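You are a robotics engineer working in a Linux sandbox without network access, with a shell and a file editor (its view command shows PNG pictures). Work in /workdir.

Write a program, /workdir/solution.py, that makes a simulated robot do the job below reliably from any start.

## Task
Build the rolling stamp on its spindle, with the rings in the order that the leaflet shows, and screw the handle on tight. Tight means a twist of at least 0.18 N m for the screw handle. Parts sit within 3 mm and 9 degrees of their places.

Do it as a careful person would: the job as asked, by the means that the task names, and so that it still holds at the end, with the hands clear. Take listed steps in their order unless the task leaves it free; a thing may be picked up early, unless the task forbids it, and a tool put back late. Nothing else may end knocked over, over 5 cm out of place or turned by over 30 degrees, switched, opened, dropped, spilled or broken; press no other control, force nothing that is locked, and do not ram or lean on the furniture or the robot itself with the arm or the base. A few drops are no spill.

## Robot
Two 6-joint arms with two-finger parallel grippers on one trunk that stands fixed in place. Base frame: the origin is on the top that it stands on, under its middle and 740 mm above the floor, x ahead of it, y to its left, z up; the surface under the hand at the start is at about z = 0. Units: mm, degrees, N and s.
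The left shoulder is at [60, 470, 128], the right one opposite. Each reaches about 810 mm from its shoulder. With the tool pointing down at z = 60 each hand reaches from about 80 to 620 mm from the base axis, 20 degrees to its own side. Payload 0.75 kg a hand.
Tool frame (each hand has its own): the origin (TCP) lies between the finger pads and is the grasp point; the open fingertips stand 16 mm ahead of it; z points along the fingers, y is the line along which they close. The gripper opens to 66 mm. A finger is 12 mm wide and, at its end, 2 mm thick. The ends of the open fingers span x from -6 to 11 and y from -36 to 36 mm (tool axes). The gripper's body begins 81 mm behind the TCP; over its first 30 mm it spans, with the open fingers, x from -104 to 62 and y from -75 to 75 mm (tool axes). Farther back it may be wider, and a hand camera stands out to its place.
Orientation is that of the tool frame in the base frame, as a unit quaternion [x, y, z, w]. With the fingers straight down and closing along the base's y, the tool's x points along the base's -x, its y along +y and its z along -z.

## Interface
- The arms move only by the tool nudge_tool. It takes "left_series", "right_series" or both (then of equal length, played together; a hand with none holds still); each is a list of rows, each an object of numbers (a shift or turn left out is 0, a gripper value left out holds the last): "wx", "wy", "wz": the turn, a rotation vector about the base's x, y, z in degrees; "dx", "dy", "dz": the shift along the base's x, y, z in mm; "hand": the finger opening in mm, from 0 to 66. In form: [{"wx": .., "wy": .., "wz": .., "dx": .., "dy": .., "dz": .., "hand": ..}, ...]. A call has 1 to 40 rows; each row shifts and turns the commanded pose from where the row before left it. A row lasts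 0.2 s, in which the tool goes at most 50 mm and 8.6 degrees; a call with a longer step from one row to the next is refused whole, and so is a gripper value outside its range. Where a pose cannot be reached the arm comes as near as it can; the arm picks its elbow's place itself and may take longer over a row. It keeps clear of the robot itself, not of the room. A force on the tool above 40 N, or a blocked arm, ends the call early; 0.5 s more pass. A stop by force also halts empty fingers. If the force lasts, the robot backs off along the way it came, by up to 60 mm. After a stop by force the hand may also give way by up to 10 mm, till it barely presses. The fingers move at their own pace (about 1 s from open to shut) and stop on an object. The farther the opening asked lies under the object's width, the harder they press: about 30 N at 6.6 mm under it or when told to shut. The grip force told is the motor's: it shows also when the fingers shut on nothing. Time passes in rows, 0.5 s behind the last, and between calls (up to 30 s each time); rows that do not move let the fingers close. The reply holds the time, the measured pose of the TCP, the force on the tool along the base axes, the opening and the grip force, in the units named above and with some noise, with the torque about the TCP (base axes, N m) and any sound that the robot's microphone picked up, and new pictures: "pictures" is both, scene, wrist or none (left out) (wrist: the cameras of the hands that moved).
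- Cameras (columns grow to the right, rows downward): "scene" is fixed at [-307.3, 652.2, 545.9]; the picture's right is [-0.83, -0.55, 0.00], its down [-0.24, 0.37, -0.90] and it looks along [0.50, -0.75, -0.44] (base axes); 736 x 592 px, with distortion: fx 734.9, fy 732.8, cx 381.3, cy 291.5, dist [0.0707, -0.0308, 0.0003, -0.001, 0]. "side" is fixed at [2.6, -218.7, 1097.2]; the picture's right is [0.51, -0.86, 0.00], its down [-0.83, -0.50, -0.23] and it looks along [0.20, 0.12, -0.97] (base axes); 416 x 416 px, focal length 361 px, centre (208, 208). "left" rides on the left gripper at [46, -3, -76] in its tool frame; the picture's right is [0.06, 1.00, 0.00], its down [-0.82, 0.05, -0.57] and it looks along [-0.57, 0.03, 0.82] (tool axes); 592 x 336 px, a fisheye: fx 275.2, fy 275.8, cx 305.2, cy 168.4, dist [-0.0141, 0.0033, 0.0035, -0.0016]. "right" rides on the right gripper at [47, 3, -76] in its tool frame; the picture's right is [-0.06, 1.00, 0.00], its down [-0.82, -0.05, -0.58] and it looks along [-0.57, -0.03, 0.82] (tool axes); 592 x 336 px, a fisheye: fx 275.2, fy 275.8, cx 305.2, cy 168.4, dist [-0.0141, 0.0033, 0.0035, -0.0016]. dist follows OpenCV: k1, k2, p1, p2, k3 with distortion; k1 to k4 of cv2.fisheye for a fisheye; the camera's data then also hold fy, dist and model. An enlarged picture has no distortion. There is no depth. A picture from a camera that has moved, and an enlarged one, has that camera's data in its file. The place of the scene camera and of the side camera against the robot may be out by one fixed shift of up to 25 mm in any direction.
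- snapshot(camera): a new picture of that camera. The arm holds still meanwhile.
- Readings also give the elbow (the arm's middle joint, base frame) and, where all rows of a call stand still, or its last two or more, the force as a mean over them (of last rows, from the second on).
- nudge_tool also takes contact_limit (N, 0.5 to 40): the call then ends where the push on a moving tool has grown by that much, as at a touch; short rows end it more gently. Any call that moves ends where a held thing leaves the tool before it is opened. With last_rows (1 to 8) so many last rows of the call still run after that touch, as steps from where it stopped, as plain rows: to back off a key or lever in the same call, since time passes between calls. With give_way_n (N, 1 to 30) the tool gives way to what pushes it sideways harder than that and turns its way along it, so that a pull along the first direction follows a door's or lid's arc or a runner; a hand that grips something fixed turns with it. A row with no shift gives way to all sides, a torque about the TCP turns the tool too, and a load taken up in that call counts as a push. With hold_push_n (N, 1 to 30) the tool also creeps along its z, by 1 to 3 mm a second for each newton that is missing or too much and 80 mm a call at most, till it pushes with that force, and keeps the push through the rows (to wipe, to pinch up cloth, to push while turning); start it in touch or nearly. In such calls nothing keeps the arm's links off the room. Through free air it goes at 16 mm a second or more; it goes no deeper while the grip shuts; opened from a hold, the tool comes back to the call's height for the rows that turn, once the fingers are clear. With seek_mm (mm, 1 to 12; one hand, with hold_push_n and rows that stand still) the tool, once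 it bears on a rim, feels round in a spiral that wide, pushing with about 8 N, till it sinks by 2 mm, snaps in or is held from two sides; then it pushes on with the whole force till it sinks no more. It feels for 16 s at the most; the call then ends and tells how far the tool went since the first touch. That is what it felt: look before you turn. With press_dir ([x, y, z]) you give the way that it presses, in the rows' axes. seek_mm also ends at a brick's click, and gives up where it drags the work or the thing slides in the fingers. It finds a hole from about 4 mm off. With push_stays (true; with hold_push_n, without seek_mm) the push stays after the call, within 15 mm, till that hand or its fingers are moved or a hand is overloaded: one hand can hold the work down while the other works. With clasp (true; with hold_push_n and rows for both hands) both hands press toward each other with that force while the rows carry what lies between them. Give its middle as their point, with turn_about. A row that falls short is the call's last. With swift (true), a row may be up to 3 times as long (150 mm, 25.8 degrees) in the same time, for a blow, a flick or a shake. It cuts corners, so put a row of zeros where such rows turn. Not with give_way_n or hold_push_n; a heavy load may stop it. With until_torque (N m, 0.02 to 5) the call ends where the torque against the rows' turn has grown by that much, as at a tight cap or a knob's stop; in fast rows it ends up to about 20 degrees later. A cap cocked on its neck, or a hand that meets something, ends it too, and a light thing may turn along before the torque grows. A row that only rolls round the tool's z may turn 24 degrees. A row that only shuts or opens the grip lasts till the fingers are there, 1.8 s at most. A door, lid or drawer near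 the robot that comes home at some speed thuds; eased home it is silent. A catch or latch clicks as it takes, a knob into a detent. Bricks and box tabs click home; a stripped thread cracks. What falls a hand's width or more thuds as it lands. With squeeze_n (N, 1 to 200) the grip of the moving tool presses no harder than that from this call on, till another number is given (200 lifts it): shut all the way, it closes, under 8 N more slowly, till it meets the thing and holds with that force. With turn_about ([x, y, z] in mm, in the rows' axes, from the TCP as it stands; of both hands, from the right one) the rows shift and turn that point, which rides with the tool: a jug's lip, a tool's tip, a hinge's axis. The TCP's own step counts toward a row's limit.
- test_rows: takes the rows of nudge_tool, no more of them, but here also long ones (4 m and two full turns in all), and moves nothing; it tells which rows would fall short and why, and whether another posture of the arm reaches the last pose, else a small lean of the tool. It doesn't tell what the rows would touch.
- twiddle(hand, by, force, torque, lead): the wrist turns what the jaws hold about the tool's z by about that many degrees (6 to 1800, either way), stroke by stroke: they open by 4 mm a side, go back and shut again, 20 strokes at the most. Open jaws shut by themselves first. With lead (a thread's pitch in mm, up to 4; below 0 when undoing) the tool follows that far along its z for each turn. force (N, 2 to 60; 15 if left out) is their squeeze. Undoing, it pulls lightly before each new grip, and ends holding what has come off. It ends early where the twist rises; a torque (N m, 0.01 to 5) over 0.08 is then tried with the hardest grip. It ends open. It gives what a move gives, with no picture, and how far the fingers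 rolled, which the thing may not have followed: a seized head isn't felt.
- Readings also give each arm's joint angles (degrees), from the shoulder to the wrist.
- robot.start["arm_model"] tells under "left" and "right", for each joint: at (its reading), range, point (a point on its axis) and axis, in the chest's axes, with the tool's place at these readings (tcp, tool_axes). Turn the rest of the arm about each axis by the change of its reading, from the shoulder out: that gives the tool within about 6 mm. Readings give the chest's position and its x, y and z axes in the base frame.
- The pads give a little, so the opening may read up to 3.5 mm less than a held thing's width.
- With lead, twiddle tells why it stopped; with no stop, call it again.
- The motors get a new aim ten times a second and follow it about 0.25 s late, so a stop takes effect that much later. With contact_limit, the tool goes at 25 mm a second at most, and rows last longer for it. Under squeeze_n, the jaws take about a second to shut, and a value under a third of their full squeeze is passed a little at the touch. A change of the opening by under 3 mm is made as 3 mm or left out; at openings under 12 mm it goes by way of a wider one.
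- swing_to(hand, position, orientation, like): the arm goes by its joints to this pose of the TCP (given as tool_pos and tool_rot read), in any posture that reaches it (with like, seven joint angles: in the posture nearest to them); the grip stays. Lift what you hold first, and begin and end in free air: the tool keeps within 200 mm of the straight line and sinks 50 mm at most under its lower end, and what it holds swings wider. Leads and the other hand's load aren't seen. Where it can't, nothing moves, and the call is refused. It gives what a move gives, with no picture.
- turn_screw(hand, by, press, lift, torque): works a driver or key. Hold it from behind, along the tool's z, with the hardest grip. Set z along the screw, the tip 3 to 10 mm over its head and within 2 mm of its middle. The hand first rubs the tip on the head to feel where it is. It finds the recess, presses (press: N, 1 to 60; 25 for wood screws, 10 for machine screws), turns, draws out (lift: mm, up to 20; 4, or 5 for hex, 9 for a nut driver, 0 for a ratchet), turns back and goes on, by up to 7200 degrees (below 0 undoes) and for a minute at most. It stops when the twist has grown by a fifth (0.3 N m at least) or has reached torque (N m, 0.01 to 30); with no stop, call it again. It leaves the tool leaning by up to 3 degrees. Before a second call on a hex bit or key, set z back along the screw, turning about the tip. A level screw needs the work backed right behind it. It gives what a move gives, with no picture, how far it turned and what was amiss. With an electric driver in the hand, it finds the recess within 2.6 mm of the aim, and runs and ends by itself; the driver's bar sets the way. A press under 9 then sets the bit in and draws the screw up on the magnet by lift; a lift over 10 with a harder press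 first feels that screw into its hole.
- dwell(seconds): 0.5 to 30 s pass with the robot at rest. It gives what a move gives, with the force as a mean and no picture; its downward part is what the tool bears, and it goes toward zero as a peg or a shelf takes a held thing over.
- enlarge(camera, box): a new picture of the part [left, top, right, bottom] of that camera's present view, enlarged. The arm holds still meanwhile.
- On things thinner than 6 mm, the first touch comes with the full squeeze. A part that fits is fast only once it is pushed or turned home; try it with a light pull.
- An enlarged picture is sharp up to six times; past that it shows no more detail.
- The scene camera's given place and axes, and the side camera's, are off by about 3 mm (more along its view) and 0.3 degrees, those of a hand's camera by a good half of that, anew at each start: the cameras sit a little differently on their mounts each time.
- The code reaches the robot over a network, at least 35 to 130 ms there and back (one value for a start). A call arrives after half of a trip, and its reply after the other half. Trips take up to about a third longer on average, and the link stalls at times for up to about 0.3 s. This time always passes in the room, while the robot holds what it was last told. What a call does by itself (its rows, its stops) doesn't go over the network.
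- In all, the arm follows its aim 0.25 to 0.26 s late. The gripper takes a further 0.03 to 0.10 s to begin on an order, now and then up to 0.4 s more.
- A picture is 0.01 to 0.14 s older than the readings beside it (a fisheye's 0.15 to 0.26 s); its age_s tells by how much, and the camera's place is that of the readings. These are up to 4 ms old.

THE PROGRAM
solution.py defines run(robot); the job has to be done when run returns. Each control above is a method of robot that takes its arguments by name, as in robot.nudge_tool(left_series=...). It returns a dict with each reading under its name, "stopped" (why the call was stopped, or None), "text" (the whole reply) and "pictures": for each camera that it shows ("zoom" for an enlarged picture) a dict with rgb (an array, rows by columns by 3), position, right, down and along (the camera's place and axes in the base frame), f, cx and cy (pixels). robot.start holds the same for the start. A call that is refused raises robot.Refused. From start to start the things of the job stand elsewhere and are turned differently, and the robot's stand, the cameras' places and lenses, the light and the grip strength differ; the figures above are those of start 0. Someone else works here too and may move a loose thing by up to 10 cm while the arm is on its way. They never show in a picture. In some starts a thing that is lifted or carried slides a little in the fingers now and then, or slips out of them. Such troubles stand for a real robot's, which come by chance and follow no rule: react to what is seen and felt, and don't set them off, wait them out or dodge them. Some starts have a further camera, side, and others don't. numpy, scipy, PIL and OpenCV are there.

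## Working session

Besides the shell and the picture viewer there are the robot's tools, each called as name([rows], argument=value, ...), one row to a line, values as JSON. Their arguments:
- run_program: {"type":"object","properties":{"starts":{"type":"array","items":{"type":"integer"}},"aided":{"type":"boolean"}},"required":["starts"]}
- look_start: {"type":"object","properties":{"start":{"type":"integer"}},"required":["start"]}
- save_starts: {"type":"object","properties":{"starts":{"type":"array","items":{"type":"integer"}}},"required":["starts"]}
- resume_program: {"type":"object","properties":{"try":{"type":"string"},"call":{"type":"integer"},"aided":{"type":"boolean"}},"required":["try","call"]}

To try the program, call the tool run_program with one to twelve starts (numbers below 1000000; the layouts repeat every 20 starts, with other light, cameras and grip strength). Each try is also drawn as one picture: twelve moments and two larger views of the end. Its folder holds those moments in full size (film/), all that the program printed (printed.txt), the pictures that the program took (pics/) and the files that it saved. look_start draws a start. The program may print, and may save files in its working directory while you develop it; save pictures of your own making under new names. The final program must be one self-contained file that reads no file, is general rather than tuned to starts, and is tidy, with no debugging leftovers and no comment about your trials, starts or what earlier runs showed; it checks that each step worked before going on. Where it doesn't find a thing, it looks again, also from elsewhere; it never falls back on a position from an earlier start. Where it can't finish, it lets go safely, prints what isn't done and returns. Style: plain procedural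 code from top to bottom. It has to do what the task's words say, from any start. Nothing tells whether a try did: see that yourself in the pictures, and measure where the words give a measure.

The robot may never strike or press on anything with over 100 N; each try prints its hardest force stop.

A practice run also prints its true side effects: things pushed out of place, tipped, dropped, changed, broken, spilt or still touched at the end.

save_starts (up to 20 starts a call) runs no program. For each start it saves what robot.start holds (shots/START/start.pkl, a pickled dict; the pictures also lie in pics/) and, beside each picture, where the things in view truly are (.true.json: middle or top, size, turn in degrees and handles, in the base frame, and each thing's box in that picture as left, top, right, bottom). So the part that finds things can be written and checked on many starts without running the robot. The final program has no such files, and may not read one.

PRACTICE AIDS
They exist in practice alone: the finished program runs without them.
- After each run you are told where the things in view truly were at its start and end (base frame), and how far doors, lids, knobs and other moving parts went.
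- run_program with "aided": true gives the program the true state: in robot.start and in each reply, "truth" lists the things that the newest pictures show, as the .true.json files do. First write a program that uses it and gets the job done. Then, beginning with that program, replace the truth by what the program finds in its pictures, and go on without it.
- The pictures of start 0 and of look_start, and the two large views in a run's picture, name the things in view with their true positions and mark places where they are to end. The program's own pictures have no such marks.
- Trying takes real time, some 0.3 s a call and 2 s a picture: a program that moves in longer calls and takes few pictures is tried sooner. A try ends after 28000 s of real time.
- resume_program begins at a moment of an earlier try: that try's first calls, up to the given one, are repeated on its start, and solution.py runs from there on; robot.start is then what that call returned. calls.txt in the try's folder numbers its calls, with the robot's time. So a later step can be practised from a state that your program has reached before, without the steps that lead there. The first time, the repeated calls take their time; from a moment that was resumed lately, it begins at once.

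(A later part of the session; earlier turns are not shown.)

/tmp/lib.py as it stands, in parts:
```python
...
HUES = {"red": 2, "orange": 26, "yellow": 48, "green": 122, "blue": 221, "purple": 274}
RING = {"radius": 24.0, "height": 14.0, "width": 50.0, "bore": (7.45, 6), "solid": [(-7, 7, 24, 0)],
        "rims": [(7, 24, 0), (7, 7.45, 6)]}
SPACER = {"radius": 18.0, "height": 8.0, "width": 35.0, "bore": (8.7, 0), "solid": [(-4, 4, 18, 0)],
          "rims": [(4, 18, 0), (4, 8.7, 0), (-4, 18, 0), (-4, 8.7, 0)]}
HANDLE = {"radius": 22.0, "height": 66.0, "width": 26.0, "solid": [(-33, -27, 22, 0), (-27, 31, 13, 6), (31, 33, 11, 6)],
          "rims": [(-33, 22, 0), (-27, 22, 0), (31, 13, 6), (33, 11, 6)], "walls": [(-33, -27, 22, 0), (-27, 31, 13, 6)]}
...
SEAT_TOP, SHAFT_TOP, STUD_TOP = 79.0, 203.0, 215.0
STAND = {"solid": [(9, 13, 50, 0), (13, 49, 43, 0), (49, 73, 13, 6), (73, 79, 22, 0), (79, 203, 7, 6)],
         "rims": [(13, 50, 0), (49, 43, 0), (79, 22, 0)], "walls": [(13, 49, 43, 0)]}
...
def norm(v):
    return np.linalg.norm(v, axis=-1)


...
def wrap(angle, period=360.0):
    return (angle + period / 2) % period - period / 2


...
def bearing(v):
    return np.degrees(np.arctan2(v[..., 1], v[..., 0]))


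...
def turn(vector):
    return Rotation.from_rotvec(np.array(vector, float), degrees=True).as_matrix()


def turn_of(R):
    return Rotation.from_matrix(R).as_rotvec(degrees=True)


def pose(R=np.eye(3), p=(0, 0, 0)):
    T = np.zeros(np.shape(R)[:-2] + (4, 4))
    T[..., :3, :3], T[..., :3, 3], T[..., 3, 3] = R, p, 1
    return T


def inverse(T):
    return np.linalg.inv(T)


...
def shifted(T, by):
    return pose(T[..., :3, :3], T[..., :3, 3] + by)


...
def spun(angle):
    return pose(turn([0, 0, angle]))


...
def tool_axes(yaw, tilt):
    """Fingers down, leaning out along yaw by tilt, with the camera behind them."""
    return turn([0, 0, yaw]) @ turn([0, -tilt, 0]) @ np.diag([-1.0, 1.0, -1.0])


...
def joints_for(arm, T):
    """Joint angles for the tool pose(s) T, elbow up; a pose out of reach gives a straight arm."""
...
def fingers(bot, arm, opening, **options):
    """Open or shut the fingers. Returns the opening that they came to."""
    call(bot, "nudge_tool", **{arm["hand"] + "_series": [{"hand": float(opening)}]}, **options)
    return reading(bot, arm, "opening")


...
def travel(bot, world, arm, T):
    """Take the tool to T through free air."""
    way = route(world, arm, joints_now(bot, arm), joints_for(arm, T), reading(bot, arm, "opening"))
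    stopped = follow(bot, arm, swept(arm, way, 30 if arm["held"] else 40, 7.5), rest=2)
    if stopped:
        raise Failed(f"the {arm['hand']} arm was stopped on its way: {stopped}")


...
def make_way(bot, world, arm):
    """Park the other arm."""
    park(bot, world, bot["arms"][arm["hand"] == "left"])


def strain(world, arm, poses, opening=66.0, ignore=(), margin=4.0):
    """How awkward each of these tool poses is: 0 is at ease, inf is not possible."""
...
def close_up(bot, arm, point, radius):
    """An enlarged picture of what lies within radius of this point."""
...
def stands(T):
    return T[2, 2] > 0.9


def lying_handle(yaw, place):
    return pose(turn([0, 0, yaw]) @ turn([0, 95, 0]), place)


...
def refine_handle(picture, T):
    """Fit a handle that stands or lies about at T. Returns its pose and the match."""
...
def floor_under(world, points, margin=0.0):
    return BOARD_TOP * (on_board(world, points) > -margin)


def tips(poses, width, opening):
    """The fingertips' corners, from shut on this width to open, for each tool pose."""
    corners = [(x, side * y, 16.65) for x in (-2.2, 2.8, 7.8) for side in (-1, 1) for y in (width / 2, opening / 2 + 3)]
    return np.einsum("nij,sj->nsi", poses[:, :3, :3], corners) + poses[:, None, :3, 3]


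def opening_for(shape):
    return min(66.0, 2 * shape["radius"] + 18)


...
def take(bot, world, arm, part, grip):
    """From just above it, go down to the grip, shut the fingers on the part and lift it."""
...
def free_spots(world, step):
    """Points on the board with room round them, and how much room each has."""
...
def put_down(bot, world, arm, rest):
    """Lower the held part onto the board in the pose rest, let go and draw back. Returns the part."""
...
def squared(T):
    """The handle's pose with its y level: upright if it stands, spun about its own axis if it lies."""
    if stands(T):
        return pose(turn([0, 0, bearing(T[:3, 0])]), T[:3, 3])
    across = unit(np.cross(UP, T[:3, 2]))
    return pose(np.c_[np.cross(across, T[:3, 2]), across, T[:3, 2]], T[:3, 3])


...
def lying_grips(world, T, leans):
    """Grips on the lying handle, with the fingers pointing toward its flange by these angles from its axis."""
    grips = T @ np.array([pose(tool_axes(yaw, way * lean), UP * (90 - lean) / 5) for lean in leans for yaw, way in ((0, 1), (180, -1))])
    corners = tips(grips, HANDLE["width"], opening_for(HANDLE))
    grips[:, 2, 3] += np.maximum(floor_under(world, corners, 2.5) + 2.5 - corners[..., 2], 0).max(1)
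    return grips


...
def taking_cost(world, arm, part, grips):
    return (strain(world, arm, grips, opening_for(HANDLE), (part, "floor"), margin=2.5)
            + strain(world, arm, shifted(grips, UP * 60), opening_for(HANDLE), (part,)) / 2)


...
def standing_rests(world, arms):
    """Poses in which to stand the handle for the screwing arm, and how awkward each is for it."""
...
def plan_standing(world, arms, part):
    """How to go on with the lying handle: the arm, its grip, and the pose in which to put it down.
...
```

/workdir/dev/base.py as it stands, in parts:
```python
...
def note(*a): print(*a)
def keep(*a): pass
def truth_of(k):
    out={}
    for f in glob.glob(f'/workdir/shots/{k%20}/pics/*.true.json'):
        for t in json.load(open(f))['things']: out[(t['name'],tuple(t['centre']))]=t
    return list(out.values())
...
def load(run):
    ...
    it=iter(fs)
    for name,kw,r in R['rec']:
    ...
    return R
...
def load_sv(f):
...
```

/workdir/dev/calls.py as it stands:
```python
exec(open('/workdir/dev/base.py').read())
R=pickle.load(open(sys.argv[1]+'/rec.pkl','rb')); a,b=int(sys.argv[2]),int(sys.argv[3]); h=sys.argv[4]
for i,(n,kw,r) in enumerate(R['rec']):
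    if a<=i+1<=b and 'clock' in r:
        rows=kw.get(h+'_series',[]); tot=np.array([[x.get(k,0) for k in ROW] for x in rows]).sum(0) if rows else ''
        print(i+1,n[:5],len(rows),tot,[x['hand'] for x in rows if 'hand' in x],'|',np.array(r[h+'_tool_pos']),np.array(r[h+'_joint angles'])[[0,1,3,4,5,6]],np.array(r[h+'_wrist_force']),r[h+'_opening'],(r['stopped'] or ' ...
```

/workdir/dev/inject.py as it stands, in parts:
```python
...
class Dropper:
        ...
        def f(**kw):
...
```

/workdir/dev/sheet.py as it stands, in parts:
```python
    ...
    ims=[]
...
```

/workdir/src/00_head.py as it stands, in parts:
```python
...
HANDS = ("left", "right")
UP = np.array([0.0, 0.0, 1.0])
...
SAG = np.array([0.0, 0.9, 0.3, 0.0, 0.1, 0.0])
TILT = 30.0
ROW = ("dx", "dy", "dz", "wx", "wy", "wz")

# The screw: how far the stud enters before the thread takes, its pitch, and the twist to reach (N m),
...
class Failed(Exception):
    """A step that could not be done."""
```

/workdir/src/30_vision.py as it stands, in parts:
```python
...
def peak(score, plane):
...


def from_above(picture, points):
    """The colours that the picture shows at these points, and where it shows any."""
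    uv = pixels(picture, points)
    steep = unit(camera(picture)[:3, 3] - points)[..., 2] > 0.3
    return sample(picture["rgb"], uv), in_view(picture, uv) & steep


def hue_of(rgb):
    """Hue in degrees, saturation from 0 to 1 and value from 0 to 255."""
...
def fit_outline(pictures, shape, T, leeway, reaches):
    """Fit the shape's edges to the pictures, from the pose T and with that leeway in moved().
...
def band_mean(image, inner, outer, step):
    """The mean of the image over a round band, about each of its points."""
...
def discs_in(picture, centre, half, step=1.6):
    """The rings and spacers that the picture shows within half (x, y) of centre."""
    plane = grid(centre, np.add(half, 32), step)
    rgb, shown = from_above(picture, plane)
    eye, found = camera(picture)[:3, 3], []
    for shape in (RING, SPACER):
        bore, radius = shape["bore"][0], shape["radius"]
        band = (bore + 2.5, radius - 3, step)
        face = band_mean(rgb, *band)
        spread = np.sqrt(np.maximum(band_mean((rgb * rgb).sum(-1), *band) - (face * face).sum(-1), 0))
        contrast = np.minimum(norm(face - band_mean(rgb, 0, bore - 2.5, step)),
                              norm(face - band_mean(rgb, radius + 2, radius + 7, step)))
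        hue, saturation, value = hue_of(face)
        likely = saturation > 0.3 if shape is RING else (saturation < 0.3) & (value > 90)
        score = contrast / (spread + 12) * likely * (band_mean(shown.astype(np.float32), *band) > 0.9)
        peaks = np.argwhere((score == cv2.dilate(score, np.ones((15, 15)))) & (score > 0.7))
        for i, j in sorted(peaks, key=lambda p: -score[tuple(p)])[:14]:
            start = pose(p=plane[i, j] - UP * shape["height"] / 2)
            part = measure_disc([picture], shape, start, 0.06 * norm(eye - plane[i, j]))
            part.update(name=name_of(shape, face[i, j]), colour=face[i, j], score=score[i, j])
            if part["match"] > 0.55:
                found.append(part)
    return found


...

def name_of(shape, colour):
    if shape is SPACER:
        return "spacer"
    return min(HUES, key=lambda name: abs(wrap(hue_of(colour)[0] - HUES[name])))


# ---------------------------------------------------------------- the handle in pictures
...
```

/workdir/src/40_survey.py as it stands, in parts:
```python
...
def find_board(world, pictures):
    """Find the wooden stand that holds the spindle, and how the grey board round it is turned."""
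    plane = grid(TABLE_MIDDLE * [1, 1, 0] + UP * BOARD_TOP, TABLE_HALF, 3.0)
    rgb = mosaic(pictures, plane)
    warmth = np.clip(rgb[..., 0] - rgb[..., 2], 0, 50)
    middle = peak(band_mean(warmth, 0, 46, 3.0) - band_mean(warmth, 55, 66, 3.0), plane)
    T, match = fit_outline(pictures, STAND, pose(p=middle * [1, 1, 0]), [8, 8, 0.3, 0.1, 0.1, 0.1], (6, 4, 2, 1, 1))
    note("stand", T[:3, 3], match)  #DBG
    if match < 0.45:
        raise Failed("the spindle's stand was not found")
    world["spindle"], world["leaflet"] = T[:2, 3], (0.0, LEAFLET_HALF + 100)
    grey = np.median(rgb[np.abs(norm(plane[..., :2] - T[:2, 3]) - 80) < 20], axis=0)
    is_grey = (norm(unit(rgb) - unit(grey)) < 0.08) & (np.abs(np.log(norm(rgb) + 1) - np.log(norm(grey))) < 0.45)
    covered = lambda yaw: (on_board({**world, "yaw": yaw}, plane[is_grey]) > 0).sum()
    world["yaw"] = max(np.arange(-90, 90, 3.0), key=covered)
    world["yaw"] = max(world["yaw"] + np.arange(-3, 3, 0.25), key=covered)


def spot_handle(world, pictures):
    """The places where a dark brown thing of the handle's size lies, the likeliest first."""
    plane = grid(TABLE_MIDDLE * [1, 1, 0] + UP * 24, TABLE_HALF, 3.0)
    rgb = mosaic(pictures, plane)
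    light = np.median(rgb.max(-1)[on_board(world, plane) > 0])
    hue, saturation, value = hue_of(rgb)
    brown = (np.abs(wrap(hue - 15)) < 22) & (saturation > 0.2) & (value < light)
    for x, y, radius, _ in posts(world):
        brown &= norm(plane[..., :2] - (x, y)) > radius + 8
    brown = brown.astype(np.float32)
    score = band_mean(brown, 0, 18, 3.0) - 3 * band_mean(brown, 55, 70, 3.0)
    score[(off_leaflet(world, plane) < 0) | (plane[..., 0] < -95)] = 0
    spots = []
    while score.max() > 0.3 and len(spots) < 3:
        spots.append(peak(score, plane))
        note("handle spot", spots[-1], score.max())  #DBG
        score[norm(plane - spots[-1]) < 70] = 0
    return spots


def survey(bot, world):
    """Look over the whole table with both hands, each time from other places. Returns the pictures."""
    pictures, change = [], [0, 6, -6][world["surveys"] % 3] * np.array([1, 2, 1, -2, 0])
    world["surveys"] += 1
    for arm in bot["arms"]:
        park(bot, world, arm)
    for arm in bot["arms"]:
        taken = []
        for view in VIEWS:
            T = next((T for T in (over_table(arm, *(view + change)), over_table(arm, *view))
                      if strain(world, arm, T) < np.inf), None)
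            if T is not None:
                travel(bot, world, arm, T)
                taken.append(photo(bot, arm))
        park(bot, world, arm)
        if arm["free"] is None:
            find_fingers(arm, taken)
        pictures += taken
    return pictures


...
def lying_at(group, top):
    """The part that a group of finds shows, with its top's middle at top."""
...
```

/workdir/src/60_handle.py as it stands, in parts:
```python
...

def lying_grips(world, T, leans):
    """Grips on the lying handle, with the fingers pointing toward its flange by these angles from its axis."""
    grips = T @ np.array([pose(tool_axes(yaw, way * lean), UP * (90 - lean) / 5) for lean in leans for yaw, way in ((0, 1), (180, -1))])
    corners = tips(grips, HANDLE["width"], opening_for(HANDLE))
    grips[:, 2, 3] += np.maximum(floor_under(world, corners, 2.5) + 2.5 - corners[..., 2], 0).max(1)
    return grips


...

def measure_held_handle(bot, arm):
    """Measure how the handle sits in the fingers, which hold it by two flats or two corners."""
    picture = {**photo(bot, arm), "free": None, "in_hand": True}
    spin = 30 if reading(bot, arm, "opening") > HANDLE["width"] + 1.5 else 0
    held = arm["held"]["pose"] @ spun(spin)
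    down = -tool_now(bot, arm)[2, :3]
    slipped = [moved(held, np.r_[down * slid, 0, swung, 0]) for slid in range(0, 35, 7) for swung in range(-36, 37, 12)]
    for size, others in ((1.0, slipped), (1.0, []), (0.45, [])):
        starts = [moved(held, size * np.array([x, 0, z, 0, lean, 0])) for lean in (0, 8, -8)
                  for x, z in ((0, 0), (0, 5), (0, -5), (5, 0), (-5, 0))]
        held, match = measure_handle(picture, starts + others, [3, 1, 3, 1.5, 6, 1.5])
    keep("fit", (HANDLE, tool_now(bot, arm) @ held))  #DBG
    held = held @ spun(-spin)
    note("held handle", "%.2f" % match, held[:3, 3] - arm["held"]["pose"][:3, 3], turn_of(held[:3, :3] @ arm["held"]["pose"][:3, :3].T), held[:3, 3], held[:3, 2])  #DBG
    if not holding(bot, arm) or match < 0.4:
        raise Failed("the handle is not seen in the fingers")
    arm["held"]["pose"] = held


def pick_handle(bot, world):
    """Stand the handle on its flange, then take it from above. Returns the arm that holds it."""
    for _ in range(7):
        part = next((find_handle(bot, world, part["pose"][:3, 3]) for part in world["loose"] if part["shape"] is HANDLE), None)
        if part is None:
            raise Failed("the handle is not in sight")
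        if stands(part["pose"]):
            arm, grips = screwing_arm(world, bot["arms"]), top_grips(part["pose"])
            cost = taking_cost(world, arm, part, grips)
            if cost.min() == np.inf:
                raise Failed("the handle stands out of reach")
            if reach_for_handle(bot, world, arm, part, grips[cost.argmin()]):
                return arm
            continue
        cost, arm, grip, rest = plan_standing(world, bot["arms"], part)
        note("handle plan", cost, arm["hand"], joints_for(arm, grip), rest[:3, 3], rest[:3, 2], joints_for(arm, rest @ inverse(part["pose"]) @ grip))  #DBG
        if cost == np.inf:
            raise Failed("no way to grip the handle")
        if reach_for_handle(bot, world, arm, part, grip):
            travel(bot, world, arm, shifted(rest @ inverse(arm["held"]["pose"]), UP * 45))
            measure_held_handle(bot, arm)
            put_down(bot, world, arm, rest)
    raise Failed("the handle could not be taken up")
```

```bash
cd /workdir && python3 - <<'E'
p='src/40_survey.py'; s=open(p).read()
a=s.index('    warmth = np.clip(rgb[..., 0]'); b=s.index('    note("stand"')
s=s[:a]+'''    warmth = np.log((rgb[..., 0] + 5) / (rgb[..., 2] + 5))
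    around = band_mean(warmth, 55, 66, 3.0)
    uneven = np.sqrt(np.maximum(band_mean(warmth ** 2, 55, 66, 3.0) - around ** 2, 0))
    fits = [fit_outline(pictures, STAND, pose(p=middle * [1, 1, 0]), [8, 8, 0.3, 0.1, 0.1, 0.1], (6, 4, 2, 1, 1))
            for middle in peaks(band_mean(warmth, 0, 46, 3.0) - around - uneven, plane, 0.0, 3)]
    T, match = max(fits, key=lambda fit: fit[1], default=(None, 0.0))
'''+s[b:]
a=s.index('    spots = []\n    while score.max()'); b=s.index('def survey(')
s=s[:a]+'''    note("handle spots", peaks(score, plane, 0.3, 3), score.max())  #DBG
    return peaks(score, plane, 0.3, 3)


'''+s[b:]
open(p,'w').write(s)
p='src/30_vision.py'; s=open(p).read()
s=s.replace('''def from_above(''','''def peaks(score, plane, least, count):
    """So many places of a plane, well apart, where the score is highest and over least."""
    found = []
    while score.max() > least and len(found) < count:
        found.append(peak(score, plane))
        score = np.where(norm(plane - found[-1]) < 70, least, score)
    return found


def from_above(''')
s=s.replace('''saturation > 0.3 if shape is RING else (saturation < 0.3) & (value > 90)''','''saturation > 0.33 if shape is RING else (saturation < 0.33) & (value > 90)''')
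s=s.replace('''        peaks = np.argwhere((score == cv2.dilate(score, np.ones((15, 15)))) & (score > 0.7))
        for i, j in sorted(peaks, key''','''        tops = np.argwhere((score == cv2.dilate(score, np.ones((15, 15)))) & (score > 0.7))
        for i, j in sorted(tops, key''')
s=s.replace('''def name_of(shape, colour):
    if shape is SPACER:
        return "spacer"
    return min(HUES, key=lambda name: abs(wrap(hue_of(colour)[0] - HUES[name])))''','''def name_of(shape, colour):
    """A spacer's or ring's name. Where the red is overexposed, hues look yellower than they are."""
    if shape is SPACER:
        return "spacer"
    hue = hue_of(colour)[0] - 5 * (colour[0] > 252)
    return min(HUES, key=lambda name: abs(wrap(hue - HUES[name])))''')
open(p,'w').write(s)
E
cat > dev/t27.py <<'E'
exec(open('/workdir/dev/base.py').read())
from multiprocessing import Pool
def job(f):
    global note,peaks
    N=[]; note=lambda *a:N.append(a); pk=peaks; SC=[]
    def spy(score,plane,least,count):
        r=pk(score,plane,least,count); SC.append([(p,score[(plane==p).all(-1)][0]) for p in r]); return r
    peaks=spy
    arms,P,G=load_sv(f); k=int(f.split('start')[1][:-4]); tr=truth_of(k)
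    sp=[t for t in tr if 'spindle' in t['name']][0]['centre']; h=[t for t in tr if 'handle' in t['name']][0]['centre']
    world={'loose':[],'top':SEAT_TOP}; find_board(world,P)
    world['loose']=[lying_at(g,t) for g,t in G]; spot_handle(world,P); peaks=pk
    return '%3d stand %.1f m %.2f yaw %.1f '%(k,norm(world['spindle']-sp[:2]),N[0][2],world['yaw'])+' '.join('%.2f@%.0f'%(s,norm(p[:2]-sp[:2])) for p,s in SC[0])+' | '+' '.join('%.2f@%.0f'%(s,norm(p[:2]-h[:2])) for p,s in SC[1])
with Pool(2) as p: print('\n'.join(p.map(job,sorted(glob.glob('/tmp/sv_*.pkl')))))
E
time python3 dev/t27.py
```

```text
 20 stand 0.6 m 0.79 yaw -0.2 0.48@0 0.35@244 0.25@242 | 1.00@5
 21 stand 6.0 m 0.79 yaw -0.5 0.50@6 0.35@239 0.17@298 | 1.00@23 0.32@243
 22 stand 2.9 m 0.78 yaw 0.5 0.47@3 0.33@253 0.27@301 | 0.99@7 0.38@310
 23 stand 2.6 m 0.81 yaw 0.5 0.49@3 0.36@243 0.33@298 | 0.97@2
 24 stand 6.0 m 0.82 yaw 0.2 0.49@6 0.40@288 0.36@248 | 0.95@15
 25 stand 3.9 m 0.76 yaw 0.0 0.50@6 0.32@259 0.24@250 | 1.00@12
 26 stand 0.2 m 0.83 yaw 0.5 0.48@2 0.36@244 0.28@342 | 1.00@12
 27 stand 2.9 m 0.82 yaw -0.2 0.45@2 0.45@291 0.36@250 | 0.98@12 0.43@353
 28 stand 1.0 m 0.78 yaw 0.0 0.49@2 0.38@247 0.28@339 | 0.98@2 0.32@372 0.32@768
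 29 stand 3.2 m 0.82 yaw 0.0 0.46@4 0.42@300 0.36@247 | 0.82@4 0.35@302
 41 stand 5.5 m 0.81 yaw -0.2 0.50@6 0.35@248 0.23@334 | 1.00@11
 46 stand 0.4 m 0.83 yaw 0.5 0.44@2 0.34@238 0.28@338 | 1.00@8 0.64@704
 48 stand 1.3 m 0.82 yaw 0.0 0.48@2 0.36@250 0.27@339 | 0.98@1
 49 stand 3.3 m 0.83 yaw 0.0 0.46@4 0.37@247 0.35@299 | 1.00@8 0.49@292
103 stand 2.5 m 0.78 yaw 0.5 0.45@3 0.33@249 0.21@295 | 0.97@7 0.33@462
106 stand 0.1 m 0.81 yaw 0.5 0.47@2 0.35@252 0.28@338 | 1.00@8
109 stand 3.5 m 0.80 yaw 0.0 0.45@4 0.43@301 0.36@241 | 0.99@7 0.30@709
113 stand 3.7 m 0.80 yaw 0.2 0.47@1 0.36@247 0.22@296 | 1.00@11
200 stand 1.2 m 0.81 yaw -0.5 0.46@3 0.35@230 0.24@241 | 0.96@8 0.56@589 0.47@681
201 stand 5.8 m 0.76 yaw -0.2 0.46@7 0.34@248 0.24@332 | 1.00@7
202 stand 3.2 m 0.76 yaw 0.5 0.50@3 0.36@298 0.35@247 | 0.99@6 0.34@307 0.32@676
204 stand 5.5 m 0.79 yaw 0.2 0.49@6 0.41@292 0.36@245 | 0.96@15 0.36@711
205 stand 4.5 m 0.79 yaw 0.0 0.41@3 0.35@247 0.22@258 | 1.00@12
206 stand 0.7 m 0.81 yaw 0.5 0.45@2 0.36@237 0.27@342 | 1.00@8
207 stand 2.3 m 0.81 yaw 0.0 0.51@291 0.46@2 0.36@253 | 0.99@16
208 stand 1.2 m 0.78 yaw 0.0 0.47@2 0.36@247 0.27@343 | 0.99@11 0.37@554
210 stand 1.6 m 0.80 yaw 0.0 0.47@0 0.35@233 0.31@309 | 0.99@14 0.59@470 0.53@633
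218 stand 5.4 m 0.81 yaw -0.5 0.44@8 0.36@246 0.33@282 | 1.00@8 0.45@715 0.35@826
301 stand 5.9 m 0.79 yaw -0.5 0.49@6 0.37@239 0.23@298 | 1.00@13
303 stand 2.4 m 0.78 yaw 0.5 0.48@3 0.36@246 0.26@298 | 0.99@5
306 stand 1.2 m 0.80 yaw 0.0 0.43@5 0.36@244 0.24@338 | 1.00@20 0.33@420 0.33@557
309 stand 3.4 m 0.79 yaw 0.0 0.49@4 0.44@300 0.37@250 | 1.00@8
311 stand 1.5 m 0.79 yaw 0.5 0.44@4 0.35@249 0.31@258 | 0.99@13
312 stand 6.9 m 0.75 yaw 0.0 0.48@6 0.36@293 0.35@241 | 1.00@9 0.31@247
313 stand 4.4 m 0.82 yaw 0.0 0.51@1 0.37@250 0.33@296 | 1.00@13 0.39@788
314 stand 4.3 m 0.81 yaw -0.5 0.45@4 0.35@241 0.27@344 | 0.99@29 0.36@850
315 stand 1.0 m 0.80 yaw -0.5 0.47@0 0.35@231 0.24@282 | 1.00@13
316 stand 3.4 m 0.79 yaw 0.0 0.49@3 0.46@250 0.24@314 | 1.00@14
317 stand 2.4 m 0.80 yaw 0.0 0.47@1 0.35@235 0.21@243 | 0.96@3
319 stand 2.9 m 0.79 yaw 0.0 0.47@4 0.34@233 0.23@353 | 0.83@6 0.61@332 0.48@771
400 stand 0.5 m 0.79 yaw -0.2 0.49@0 0.36@242 0.26@241 | 1.00@7 0.32@683
401 stand 6.1 m 0.77 yaw -0.5 0.50@7 0.35@242 0.23@304 | 0.99@15
406 stand 0.5 m 0.80 yaw 0.5 0.46@2 0.36@240 0.26@338 | 0.99@17 0.39@531 0.38@692
408 stand 1.2 m 0.80 yaw 0.0 0.42@2 0.36@233 0.23@336 | 0.92@4 0.62@452 0.42@473
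409 stand 3.5 m 0.76 yaw 0.0 0.46@4 0.40@301 0.36@247 | 1.00@8 0.38@294
412 stand 7.9 m 0.72 yaw 0.2 0.49@9 0.36@293 0.34@238 | 1.00@18
real	1m21.636s
user	2m26.048s
sys	0m2.569s
```

```bash
cd /workdir && sed -i 's/- around - uneven, plane, 0.0, 3)\]/- around - uneven, plane, 0.0, 5)]/' src/40_survey.py && for r in 400 406 412; do echo == $r; grep -E "handle|DROP" runs/023_start$r/log.txt | cut -c1-200 | head -16; done
```

```text
== 400
  44   79.7 handle spot [ 357. -283.   24.] 1.0
  44   79.7 handle spot [102. 353.  24.] 0.3164119
  47  100.9 handle 0.86 2.47 [ 348.82 -283.11   27.16] -165.0 95.4
 198  334.5 DROP right width 33.3 at [247.7, -102.9, 313.0]
 244  420.4 handle spot [ 363. -283.   24.] 0.99115044
 247  434.2 handle 0.90 2.41 [ 349.91 -282.61   27.55] -165.0 96.5
 342  591.2 DROP left width 49.5 at [225.9, 27.6, 235.7]
 412  688.2 handle 0.85 2.64 [ 348.55 -282.87   26.25] -165.0 94.4
 412  688.2 handle plan 62.81854453141949 right [ 43.57  -1.55 147.48 -95.72  17.84 -61.32] [335.51  89.66  42.  ] [0. 0. 1.] [ 52.63  40.81  79.56  70.29  39.66 -97.13]
 415  696.0 handle close 0.89 [ 0.68 -1.31  0.73] [ 0.27 -1.42 -0.32]
 421  703.6 shut handle 25.0 [-0.53 -0.97 -0.75]
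 422  705.7 TROUBLE the handle slipped out
 467  787.1 handle spot [ 354. -283.   24.] 1.0
 470  802.1 handle 0.82 2.39 [ 347.57 -283.27   25.34] -165.0 94.1
 473  806.0 handle 0.86 2.76 [ 347.26 -283.48   26.16] -165.0 94.3
 473  806.0 handle plan 62.9997266254949 right [ 43.72  -1.75 147.7  -95.38  17.95 -61.46] [335.7   89.78  42.  ] [0. 0. 1.] [ 52.61  40.83  79.51  70.26  39.68 -97.1 ]
== 406
  44   79.3 handle spot [ 459. -247.   24.] 0.98636365
  44   79.3 handle spot [414. 287.  24.] 0.39320192
  44   79.3 handle spot [111. 365.  24.] 0.38386968
  47  100.6 handle 0.78 2.76 [ 442.47 -241.88   27.34] 179.0 95.1
 192  314.4 DROP right width 33.4 at [302.4, -26.9, 307.7]
 238  400.1 handle spot [ 438. -244.   24.] 0.99545455
 238  400.1 handle spot [-69. -31.  24.] 0.37884152
 238  400.1 handle spot [ 57. 350.  24.] 0.3520515
 241  415.7 handle 0.82 2.81 [ 442.52 -241.7    27.3 ] 179.0 95.4
 329  539.1 DROP right width 33.2 at [324.8, 9.9, 261.7]
 377  622.0 handle spot [ 462. -244.   24.] 0.9818182
 377  622.0 handle spot [-69. 203.  24.] 0.41130334
 377  622.0 handle spot [ 126. -376.   24.] 0.3269509
 380  636.2 handle 0.78 2.67 [ 442.57 -241.77   27.43] 179.0 95.1
 473  760.9 handle 0.83 2.82 [ 442.2  -241.64   26.52] 179.0 94.6
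 473  760.9 handle plan 34.28629036174196 right [ 45.82  16.01 127.22 -94.03  33.86 128.97] [274.91 130.81  42.  ] [0. 0. 1.] [  78.18   41.48   72.08  -46.48   37.63 -111.4 ]
== 412
  44   78.8 handle spot [ 240. -307.   24.] 1.0
  48  103.5 handle 0.91 1.63 [ 232.59 -289.5    21.86] 107.0 89.5
 233  379.0 DROP left width 49.0 at [216.3, 14.0, 236.1]
 284  450.0 DROP left width 49.0 at [154.2, 247.6, 60.3]
 331  536.2 handle spot [ 240. -307.   24.] 0.9823009
 334  552.5 handle 0.91 1.56 [ 232.69 -289.63   22.06] 107.0 89.6
 426  685.6 handle 0.96 1.64 [ 233.42 -290.07   22.44] 108.0 90.5
 426  685.6 handle plan 25.196208160163092 right [ 65.19  12.03 124.98 -24.41  72.3  -28.76] [326.98 129.55  42.  ] [0. 0. 1.] [ 55.57  45.29  70.83  65.83  38.86 -89.48]
 429  693.0 handle close 0.92 [-0.18  1.02 -1.5 ] [  9.66 -28.44  -0.32]
 434  699.4 shut handle 28.5 [-0.25  0.5  -1.06]
 437  708.2 held handle 0.73 [ 1.73  0.2  -1.61] [ 0.74 -0.42 -0.14] [4.28 0.2  7.23] [-0.81 -0.   -0.58]
 438  712.0 DROP right width 28.5 at [345.4, 124.0, 72.5]
 446  728.1 handle 0.88 1.84 [328.66 129.6   42.3 ] 129.0 0.4
 449  736.6 handle close 0.85 [ 0.9   1.11 -0.03] [ 0.1  -0.37  0.36]
 454  742.9 shut handle 25.3 [-0.05  0.49 -1.94]
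 455  744.5 DROP left width 25.3 at [228.3, 0.8, 296.5]
```

```bash
cd /workdir && python3 dev/calls.py runs/023_start400 416 424 right | cut -c1-220; python3 - <<'E'
import pickle
R=pickle.load(open('/workdir/runs/023_start400/rec.pkl','rb'))
print(R['rec'][421][2]['text'][:400]); print(R['rec'][421][2]['right_grip_force'])
E
grep -E "handle|DROP" runs/023_start400/log.txt | cut -c1-200 | sed -n 17,30p;  grep -E "handle|DROP" runs/023_start406/log.txt | cut -c1-200 | sed -n 17,26p
```

```text
416 nudge 4 [ -1.18  -3.79 -52.15  -0.83  -0.15  -1.07] [] | [ 336.5 -285.9   41.1] [ 43.3  -5.6 147.4 -81.7  16.4 -74.7] [1.1 1.2 3.7] 66.0  
417 nudge 1 [ 3.44 -0.87  0.52 -0.15 -0.09 -0.56] [] | [ 336.7 -286.4   39.9] [ 43.2  -5.4 147.4 -82.3  16.3 -74. ] [-2.2 -2.   2. ] 66.0  
418 nudge 1 [ 3.4  -0.35  1.35 -0.1  -0.29 -0.33] [] | [ 338.1 -288.6   38.6] [ 42.8  -5.1 147.4 -82.5  16.4 -74. ] [-6.6 -4.6  1.8] 66.0  
419 nudge 4 [ -6.91  -2.   -19.32  -0.76   1.14   0.59] [] | [ 336.1 -288.9   23.1] [ 42.9  -2.  148.1 -93.   16.1 -63.1] [ 3.3 -0.6  3.8] 66.0  
420 nudge 1 [ 1.51  0.94  0.48  0.02 -0.45 -0.14] [] | [ 336.8 -288.6   23.1] [ 42.9  -1.9 148.2 -94.8  16.3 -61.3] [ 0.8 -0.2  3.3] 66.0  
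421 nudge 1 [0 0 0 0 0 0] [0.0] | [ 336.3 -289.5   22.4] [ 43.1  -1.8 148.2 -93.8  16.6 -62.3] [ 0.5 -2.1  2.8] 25.0  
422 nudge 5 [ 6.17  7.42 57.61  2.22 -1.93  0.11] [] | [ 340.2 -284.5   68.2] [ 43.  -10.3 144.7 -59.3  18.9 -98.1] [ 0.9 -1.6  0.6] 0.0 stopped in row 5 (right hand): the held  
423 nudge 1 [0 0 0 0 0 0] [66.0] | [ 340.2 -284.    68.3] [ 43.  -10.3 144.7 -59.4  18.7 -98.1] [0.5 3.1 0.9] 65.5  
424 nudge 29 [  16.16 -121.04  230.8    71.6    15.49 -167.57] [] | [ 356.9 -404.3  299.7] [ 11.7  -8.7  86.    1.3 103.4   0.4] [-4.5 -0.8 -3.5] 65.5  
clock: 705.7
left_tool_pos: [351.0, 409.8, 313.1]
left_tool_rot: [0.104, 0.994, -0.015, -0.002]
left_wrist_force: [3.1, 0.5, 3.2]
left_wrist_torque: [-0.03, 0.24, -0.02]
left_opening: 66.0
left_grip_force: 0.2
left_joint angles: [10.6, -9.7, 0.0, 84.5, 1.7, 105.4, -1.0]
left_elbow: [67.9, 469.1, 434.1]
right_tool_pos: [340.2, -284.5, 68.2]
right_tool_rot: [0.937, 0.113, 0.327, -0.056]
right_wrist_
20.4
 476  813.0 handle close 0.88 [ 0.79 -1.45  0.97] [ 0.18 -1.52 -0.32]
 482  820.8 shut handle 25.0 [-0.42 -1.45 -1.04]
 483  822.4 DROP right width 25.2 at [332.4, 29.4, 93.7]
 529  907.2 handle spot [351. -31.  24.] 1.0
 532  921.8 handle 0.80 1.94 [355.64 -36.88  42.91] -85.0 0.5
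 535  926.2 handle 0.90 1.94 [355.46 -37.27  42.66] -79.0 0.3
 535  926.2 TROUBLE the handle stands out of reach
 580 1009.3 handle spot [354. -40.  24.] 1.0
 583 1024.0 handle 0.88 1.91 [355.32 -37.13  42.5 ] -81.0 0.4
 586 1028.1 handle 0.89 1.93 [355.45 -37.16  42.44] -79.0 0.3
 586 1028.1 TROUBLE the handle stands out of reach
 631 1108.9 handle spot [357. -43.  24.] 0.9823009
 631 1108.9 handle spot [   3. -367.   24.] 0.3393805
 634 1124.1 handle 0.90 1.86 [355.51 -37.03  42.31] -83.0 0.3
 476  769.6 handle close 0.84 [ 0.77 -0.07  1.17] [ 0.19 -0.45 -0.06]
 481  776.1 shut handle 24.7 [ 0.04 -0.89 -0.11]
 482  777.7 DROP right width 24.7 at [398.8, -174.6, 167.0]
 528  859.6 handle spot [ 411. -232.   24.] 1.0
 528  859.6 handle spot [ 384. -460.   24.] 0.44247788
 528  859.6 handle spot [ 99. 359.  24.] 0.33865649
 531  874.4 handle 0.88 1.72 [ 416.82 -218.69   26.93] -132.0 96.8
 534  878.4 handle 0.92 1.69 [ 416.85 -218.71   27.  ] -132.0 96.9
 534  878.4 handle plan inf left [-74.18  78.7   11.22  54.86 116.78  72.29] [314.99 170.63  42.  ] [0. 0. 1.] [-38.45  32.88  84.28 -22.41  93.77 146.32]
 534  878.4 TROUBLE no way to grip the handle
```

```bash
cd /workdir && grep -E "stock|leaflet aside| stand " runs/023_start406/log.txt runs/023_start412/log.txt | cut -c14-200 | sed -n '1,3p;7,12p;19,26p'; cat > dev/t28.py <<'E'
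exec(open('/workdir/dev/base.py').read())
import time
R=pickle.load(open('runs/023_start406/rec.pkl','rb')); arms=R['keep']['arms'][0][1]
world={'spindle':np.array([325.,20]),'yaw':0.5,'leaflet':(-72,218),'top':203.,'loose':[]}
part={'name':'handle','shape':HANDLE,'pose':squared(pose(turn([0,0,-132])@turn([0,96.9,0]),[416.85,-218.7,27]))}
world['loose']=[part]
t=time.time(); c,a,g,r=plan_standing(world,arms,part); print(c,a['hand'],r[:3,3],time.time()-t)
rests,rc=standing_rests({**world,'loose':[]},arms); print(np.unique(np.c_[rests[:,:2,3],rc],axis=0).round())
grips=lying_grips(world,part['pose'],(38,45,55))
for arm in arms: print(taking_cost(world,arm,part,grips),joints_for(arm,grips))
E
python3 dev/t28.py | cut -c1-150 | head -70
```

```text
t406/log.txt:  44   79.3 stand [324.65  20.38   0.12] 0.8001017293997965
t406/log.txt:  44   79.3 stock [('spacer', [255.0, -120.0, 13.0], 0), ('spacer', [162.0, -218.0, 4.0], 0), ('spacer', [335.0, -120.0, 13.0], 0), ('green', [334.0, 161.0, 16.0], 2), ('red'
t406/log.txt:  49  106.5 leaflet aside (np.float64(-72.25), 218.0)
t406/log.txt: 377  622.0 stand [324.91  20.81   0.54] 0.572845953002611
t406/log.txt: 377  622.0 stock [('orange', [130.0, 305.0, 7.0], 1), ('spacer', [294.0, -44.0, 13.0], 1), ('purple', [466.0, 164.0, 16.0], 2)]
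t406/log.txt: 528  859.6 stand [324.99  20.63   0.4 ] 0.5766871165644172
t406/log.txt: 528  859.6 stock []
t406/log.txt: 579  961.1 stand [324.91  20.77   0.37] 0.6032528339083292
t406/log.txt: 579  961.1 stock []
t412/log.txt:  51  115.1 leaflet aside (np.float64(-19.25), 218.0)
t412/log.txt:  54  121.8 leaflet aside (np.float64(-16.400000000000006), 218.0)
t412/log.txt: 331  536.2 stand [216.98  19.55   0.4 ] 0.6041958041958042
t412/log.txt: 331  536.2 stock [('purple', [332.0, 96.0, 16.0], 1), ('orange', [145.0, 256.0, 16.0], 0), ('spacer', [35.0, -134.0, 4.0], 1)]
t412/log.txt: 501  829.0 stand [217.17  19.59   0.29] 0.6152125279642058
t412/log.txt: 501  829.0 stock []
t412/log.txt: 552  928.4 stand [217.    19.67   0.47] 0.599009900990099
t412/log.txt: 552  928.4 stock []
inf left [315. 170.  42.] 0.3217964172363281
[[275. 130.   4.]
 [275. 170.   2.]
 [275. 210.   2.]
 [275. 250.   2.]
 [275. 290.   6.]
 [315. 130.  31.]
 [315. 170.   0.]
 [315. 210.   0.]
 [315. 250.   0.]
 [315. 290.   4.]
 [355. 130.   5.]
 [355. 170.   0.]
 [355. 210.   0.]
 [355. 250.   0.]
 [355. 290.   4.]
 [395. 130.   2.]
 [395. 170.   0.]
 [395. 210.   0.]
 [395. 250.   0.]
 [395. 290.   4.]
 [435.  50.  10.]
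 [435.  90.   2.]
 [435. 130.   0.]
 [435. 170.   0.]
 [435. 210.   0.]
 [435. 250.   0.]
 [435. 290.   4.]
 [475.  90.  10.]
 [475. 130.   6.]
 [475. 170.   6.]
 [475. 210.   6.]
 [475. 250.   6.]
 [475. 290.   6.]]
[inf inf inf inf inf inf] [[ -74.14   78.71   11.22   54.79  117.11   72.04]
 [ -74.14   78.64   11.22   54.82  117.15 -107.89]
 [ -73.27   77.34   11.22   48.19  115.04   70.59]
 [ -73.27   77.2    11.22   48.23  115.13 -109.3 ]
 [ -71.77   75.55   11.22   38.9   111.84   69.06]
 [ -71.77   75.35   11.22   38.95  112.   -110.81]]
[inf inf inf inf inf inf] [[  25.94   15.12  139.59  147.53   36.61   15.11]
 [  25.95   14.9   139.59  147.37   36.42 -164.69]
 [  27.13   12.48  136.42  138.77   25.     25.1 ]
 [  27.14   12.09  136.39  138.16   24.68 -154.23]
 [  28.89   10.82  130.59   99.54   12.68   65.66]
 [  28.89   10.33  130.49   96.9    12.59 -111.64]]
```

```bash
cd /workdir && python3 - <<'E'
p='src/60_handle.py'; s=open(p).read()
a=s.index('def lying_grips('); b=s.index('def measure_held_handle(')
s=s[:a]+'''def handle_grips(world, poses):
    """For each of these poses of the handle, the grips on two of its flats. The first comes along its axis."""
    ways = [pose(tool_axes(0, 0), -UP * 7)]
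    ways += [pose(tool_axes(yaw, way * lean), UP * 8) for lean in HANDLE_LEANS for yaw, way in ((0, 1), (180, -1))]
    grips = (poses[:, None] @ np.array(ways)).reshape(-1, 4, 4)
    corners = tips(grips, HANDLE["width"], opening_for(HANDLE))
    grips[:, 2, 3] += np.maximum(floor_under(world, corners, 2.5) + 2.5 - corners[..., 2], 0).max(1)
    return grips.reshape(len(poses), -1, 4, 4)


def taking_cost(world, arm, part, grips):
    """How awkward each of these grips on the handle is."""
    cost = np.where(grips[..., 2, 2] < -0.4, 0, np.inf)
    for rise, ignore, margin, weight in ((0, (part, "floor"), 2.5, 1.0), (60, (part,), 4.0, 0.5)):
        possible = np.isfinite(cost)
        if possible.any():
            cost[possible] += weight * strain(world, arm, shifted(grips[possible], UP * rise), opening_for(HANDLE), ignore, margin)
    return cost


def screwing_arm(world, arms):
    return min(arms, key=lambda arm: norm(arm["shoulder"][:2] - world["spindle"]))


def plan_handle(world, arms, part):
    """The next move toward the screwing arm holding the handle along its axis, by way of places on the board.

    Gives the arm, its grip, the handle's pose as that grip counts it, and the pose in which
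    to put it down again, which is None for the last move.
    """
    clear = {**world, "loose": [other for other in world["loose"] if other is not part]}
    spots, room = free_spots(clear, 45)
    turns = range(0, 360, 30)
    rests = np.array([[pose(turn([0, 0, spin]), spot + UP * HANDLE["height"] / 2) for spin in turns]
                      + [lying_handle(yaw, spot + UP * 18) for yaw in turns] for spot in spots])
    grips = handle_grips(clear, rests.reshape(-1, 4, 4)).reshape(*rests.shape[:2], -1, 4, 4)
    cramped = np.maximum(90 - room, 0)[:, None, None] / 10
    costs = np.array([taking_cost(clear, arm, None, grips) + cramped for arm in arms])   # by arm, spot, rest and grip
    last = HANDS.index(screwing_arm(world, arms)["hand"])
    to_go = costs[last, :, :, 0].copy()
    for _ in range(3):
        to_go[:, :12] = np.tile(to_go[:, :12].reshape(-1, 6, 2).min(1), 6)
        onward = (costs + to_go[..., None] + 40).reshape(len(arms), -1, grips.shape[2])
        to_go = np.minimum(to_go, (costs + onward.min(1)[:, None, None]).min((0, 3)))
    poses = np.array([part["pose"] @ spun(spin) for spin in (range(0, 360, 60) if stands(part["pose"]) else [0])])
    grips, after = handle_grips(world, poses), onward.min(1)
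    after[last, 0] = 0
    total = np.array([taking_cost(world, arm, part, grips) for arm in arms]) + after[:, None]
    if total.min() == np.inf:
        raise Failed("there is no way to grip the handle")
    side, spin, way = np.unravel_index(total.argmin(), total.shape)
    rest = None if (side, way) == (last, 0) else rests.reshape(-1, 4, 4)[onward[side, :, way].argmin()]
    note("handle plan", "%.0f" % total.min(), HANDS[side], way, joints_for(arms[side], grips[spin, way]), None if rest is None else (rest[:3, 3], rest[:3, 2]))  #DBG
    return arms[side], grips[spin, way], poses[spin], rest


def reach_for_handle(bot, world, arm, part, grip):
    """Go above the grip, measure the handle again and take it. Returns whether it was still there."""
    make_way(bot, world, arm)
    fingers(bot, arm, 66)
    travel(bot, world, arm, shifted(grip, UP * 60))
    planned = part["pose"]
    T, match = refine_handle(close_up(bot, arm, planned[:3, 3], 60), planned)
    note("handle close", "%.2f" % match, T[:3, 3] - planned[:3, 3], turn_of(T[:3, :3] @ planned[:3, :3].T))  #DBG
    keep("fit", (HANDLE, T))  #DBG
    if match < 0.6 or norm(T[:3, 3] - planned[:3, 3]) > 8:
        return False
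    part["pose"] = squared(T)
    if stands(planned):
        part["pose"] = pose(planned[:3, :3], T[:3, 3]) @ spun(wrap(bearing(T[:3, 0]) - bearing(planned[:3, 0]), 60))
        grip = part["pose"] @ inverse(planned) @ grip
    else:
        grip = shifted(grip, (T[:3, 3] - planned[:3, 3]) * [1, 1, 0])
    take(bot, world, arm, part, grip)
    return True


'''+s[b:]
a=s.index('        if stands(part["pose"]):\n            arm, grips = screwing_arm')
s=s[:a]+'''        arm, grip, part["pose"], rest = plan_handle(world, bot["arms"], part)
        if reach_for_handle(bot, world, arm, part, grip):
            if rest is None:
                return arm
            travel(bot, world, arm, shifted(rest @ inverse(arm["held"]["pose"]), UP * 55))
            measure_held_handle(bot, arm)
            put_down(bot, world, arm, rest)
    raise Failed("the handle could not be taken up")
'''
open(p,'w').write(s)
p='src/00_head.py'; s=open(p).read()
s=s.replace('''TILT = 30.0
''','''TILT = 30.0
HANDLE_LEANS = (20, 38, 45, 55, 65, 80, 95, 110, 125)   # between the fingers and the handle's axis
''')
open(p,'w').write(s)
E
cat > dev/t28.py <<'E'
exec(open('/workdir/dev/base.py').read())
import time
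R=pickle.load(open('runs/023_start406/rec.pkl','rb')); arms=R['keep']['arms'][0][1]
def sim(world,T,verbose=False):
    out=[]
    for n in range(5):
        part={'name':'handle','shape':HANDLE,'pose':squared(T)}; world['loose']=[part]
        try: arm,grip,P,rest=plan_handle(world,arms,part)
        except Failed: return out+['X']
        out.append(arm['hand'][0]+('T' if rest is None else 'S' if stands(rest) else 'L'))
        if rest is None: return out
        T=rest
    return out+['?']
if __name__=='__main__':
  for k in range(20):
    tr=truth_of(k); g=lambda n:[t for t in tr if n in t['name']][0]
    sp,h=g('spindle'),g('handle')
    if k==0: print(h)
    world={'spindle':np.array(sp['centre'][:2]),'yaw':0.,'leaflet':(g('leaflet')['centre'][1]-sp['centre'][1],218),'top':203.,'loose':[]}
    note=lambda *a:N.append(a); N=[]
    t=time.time(); o=sim(world,lying_handle(h['yaw']-90 if 'yaw' in h else 0,h['centre'])); print(k,o,[(n[1],int(n[3]),n[5] and n[5][0][:2].round().tolist()) for n in N],'%.1f'%(time.time()-t))
E
python3 dev/t28.py | cut -c1-400 | head -3
```

```text
{'name': 'screw handle', 'centre': [350.0, -283.0, 27.0], 'size': [44.0, 41.0, 66.0], 'yaw': -75.0, 'tilt': 95, 'foot_top_z': [3.0, 51.0], 'box': [20, 68, 57, 120]}
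0 ['rS', 'lT'] [('86', 9, [345.0, 5.0]), ('0', 0, None)] 1.7
1 ['rL', 'rS', 'rT'] [('91', 16, [345.0, -270.0]), ('47', 9, [300.0, -225.0]), ('0', 0, None)] 2.4
```

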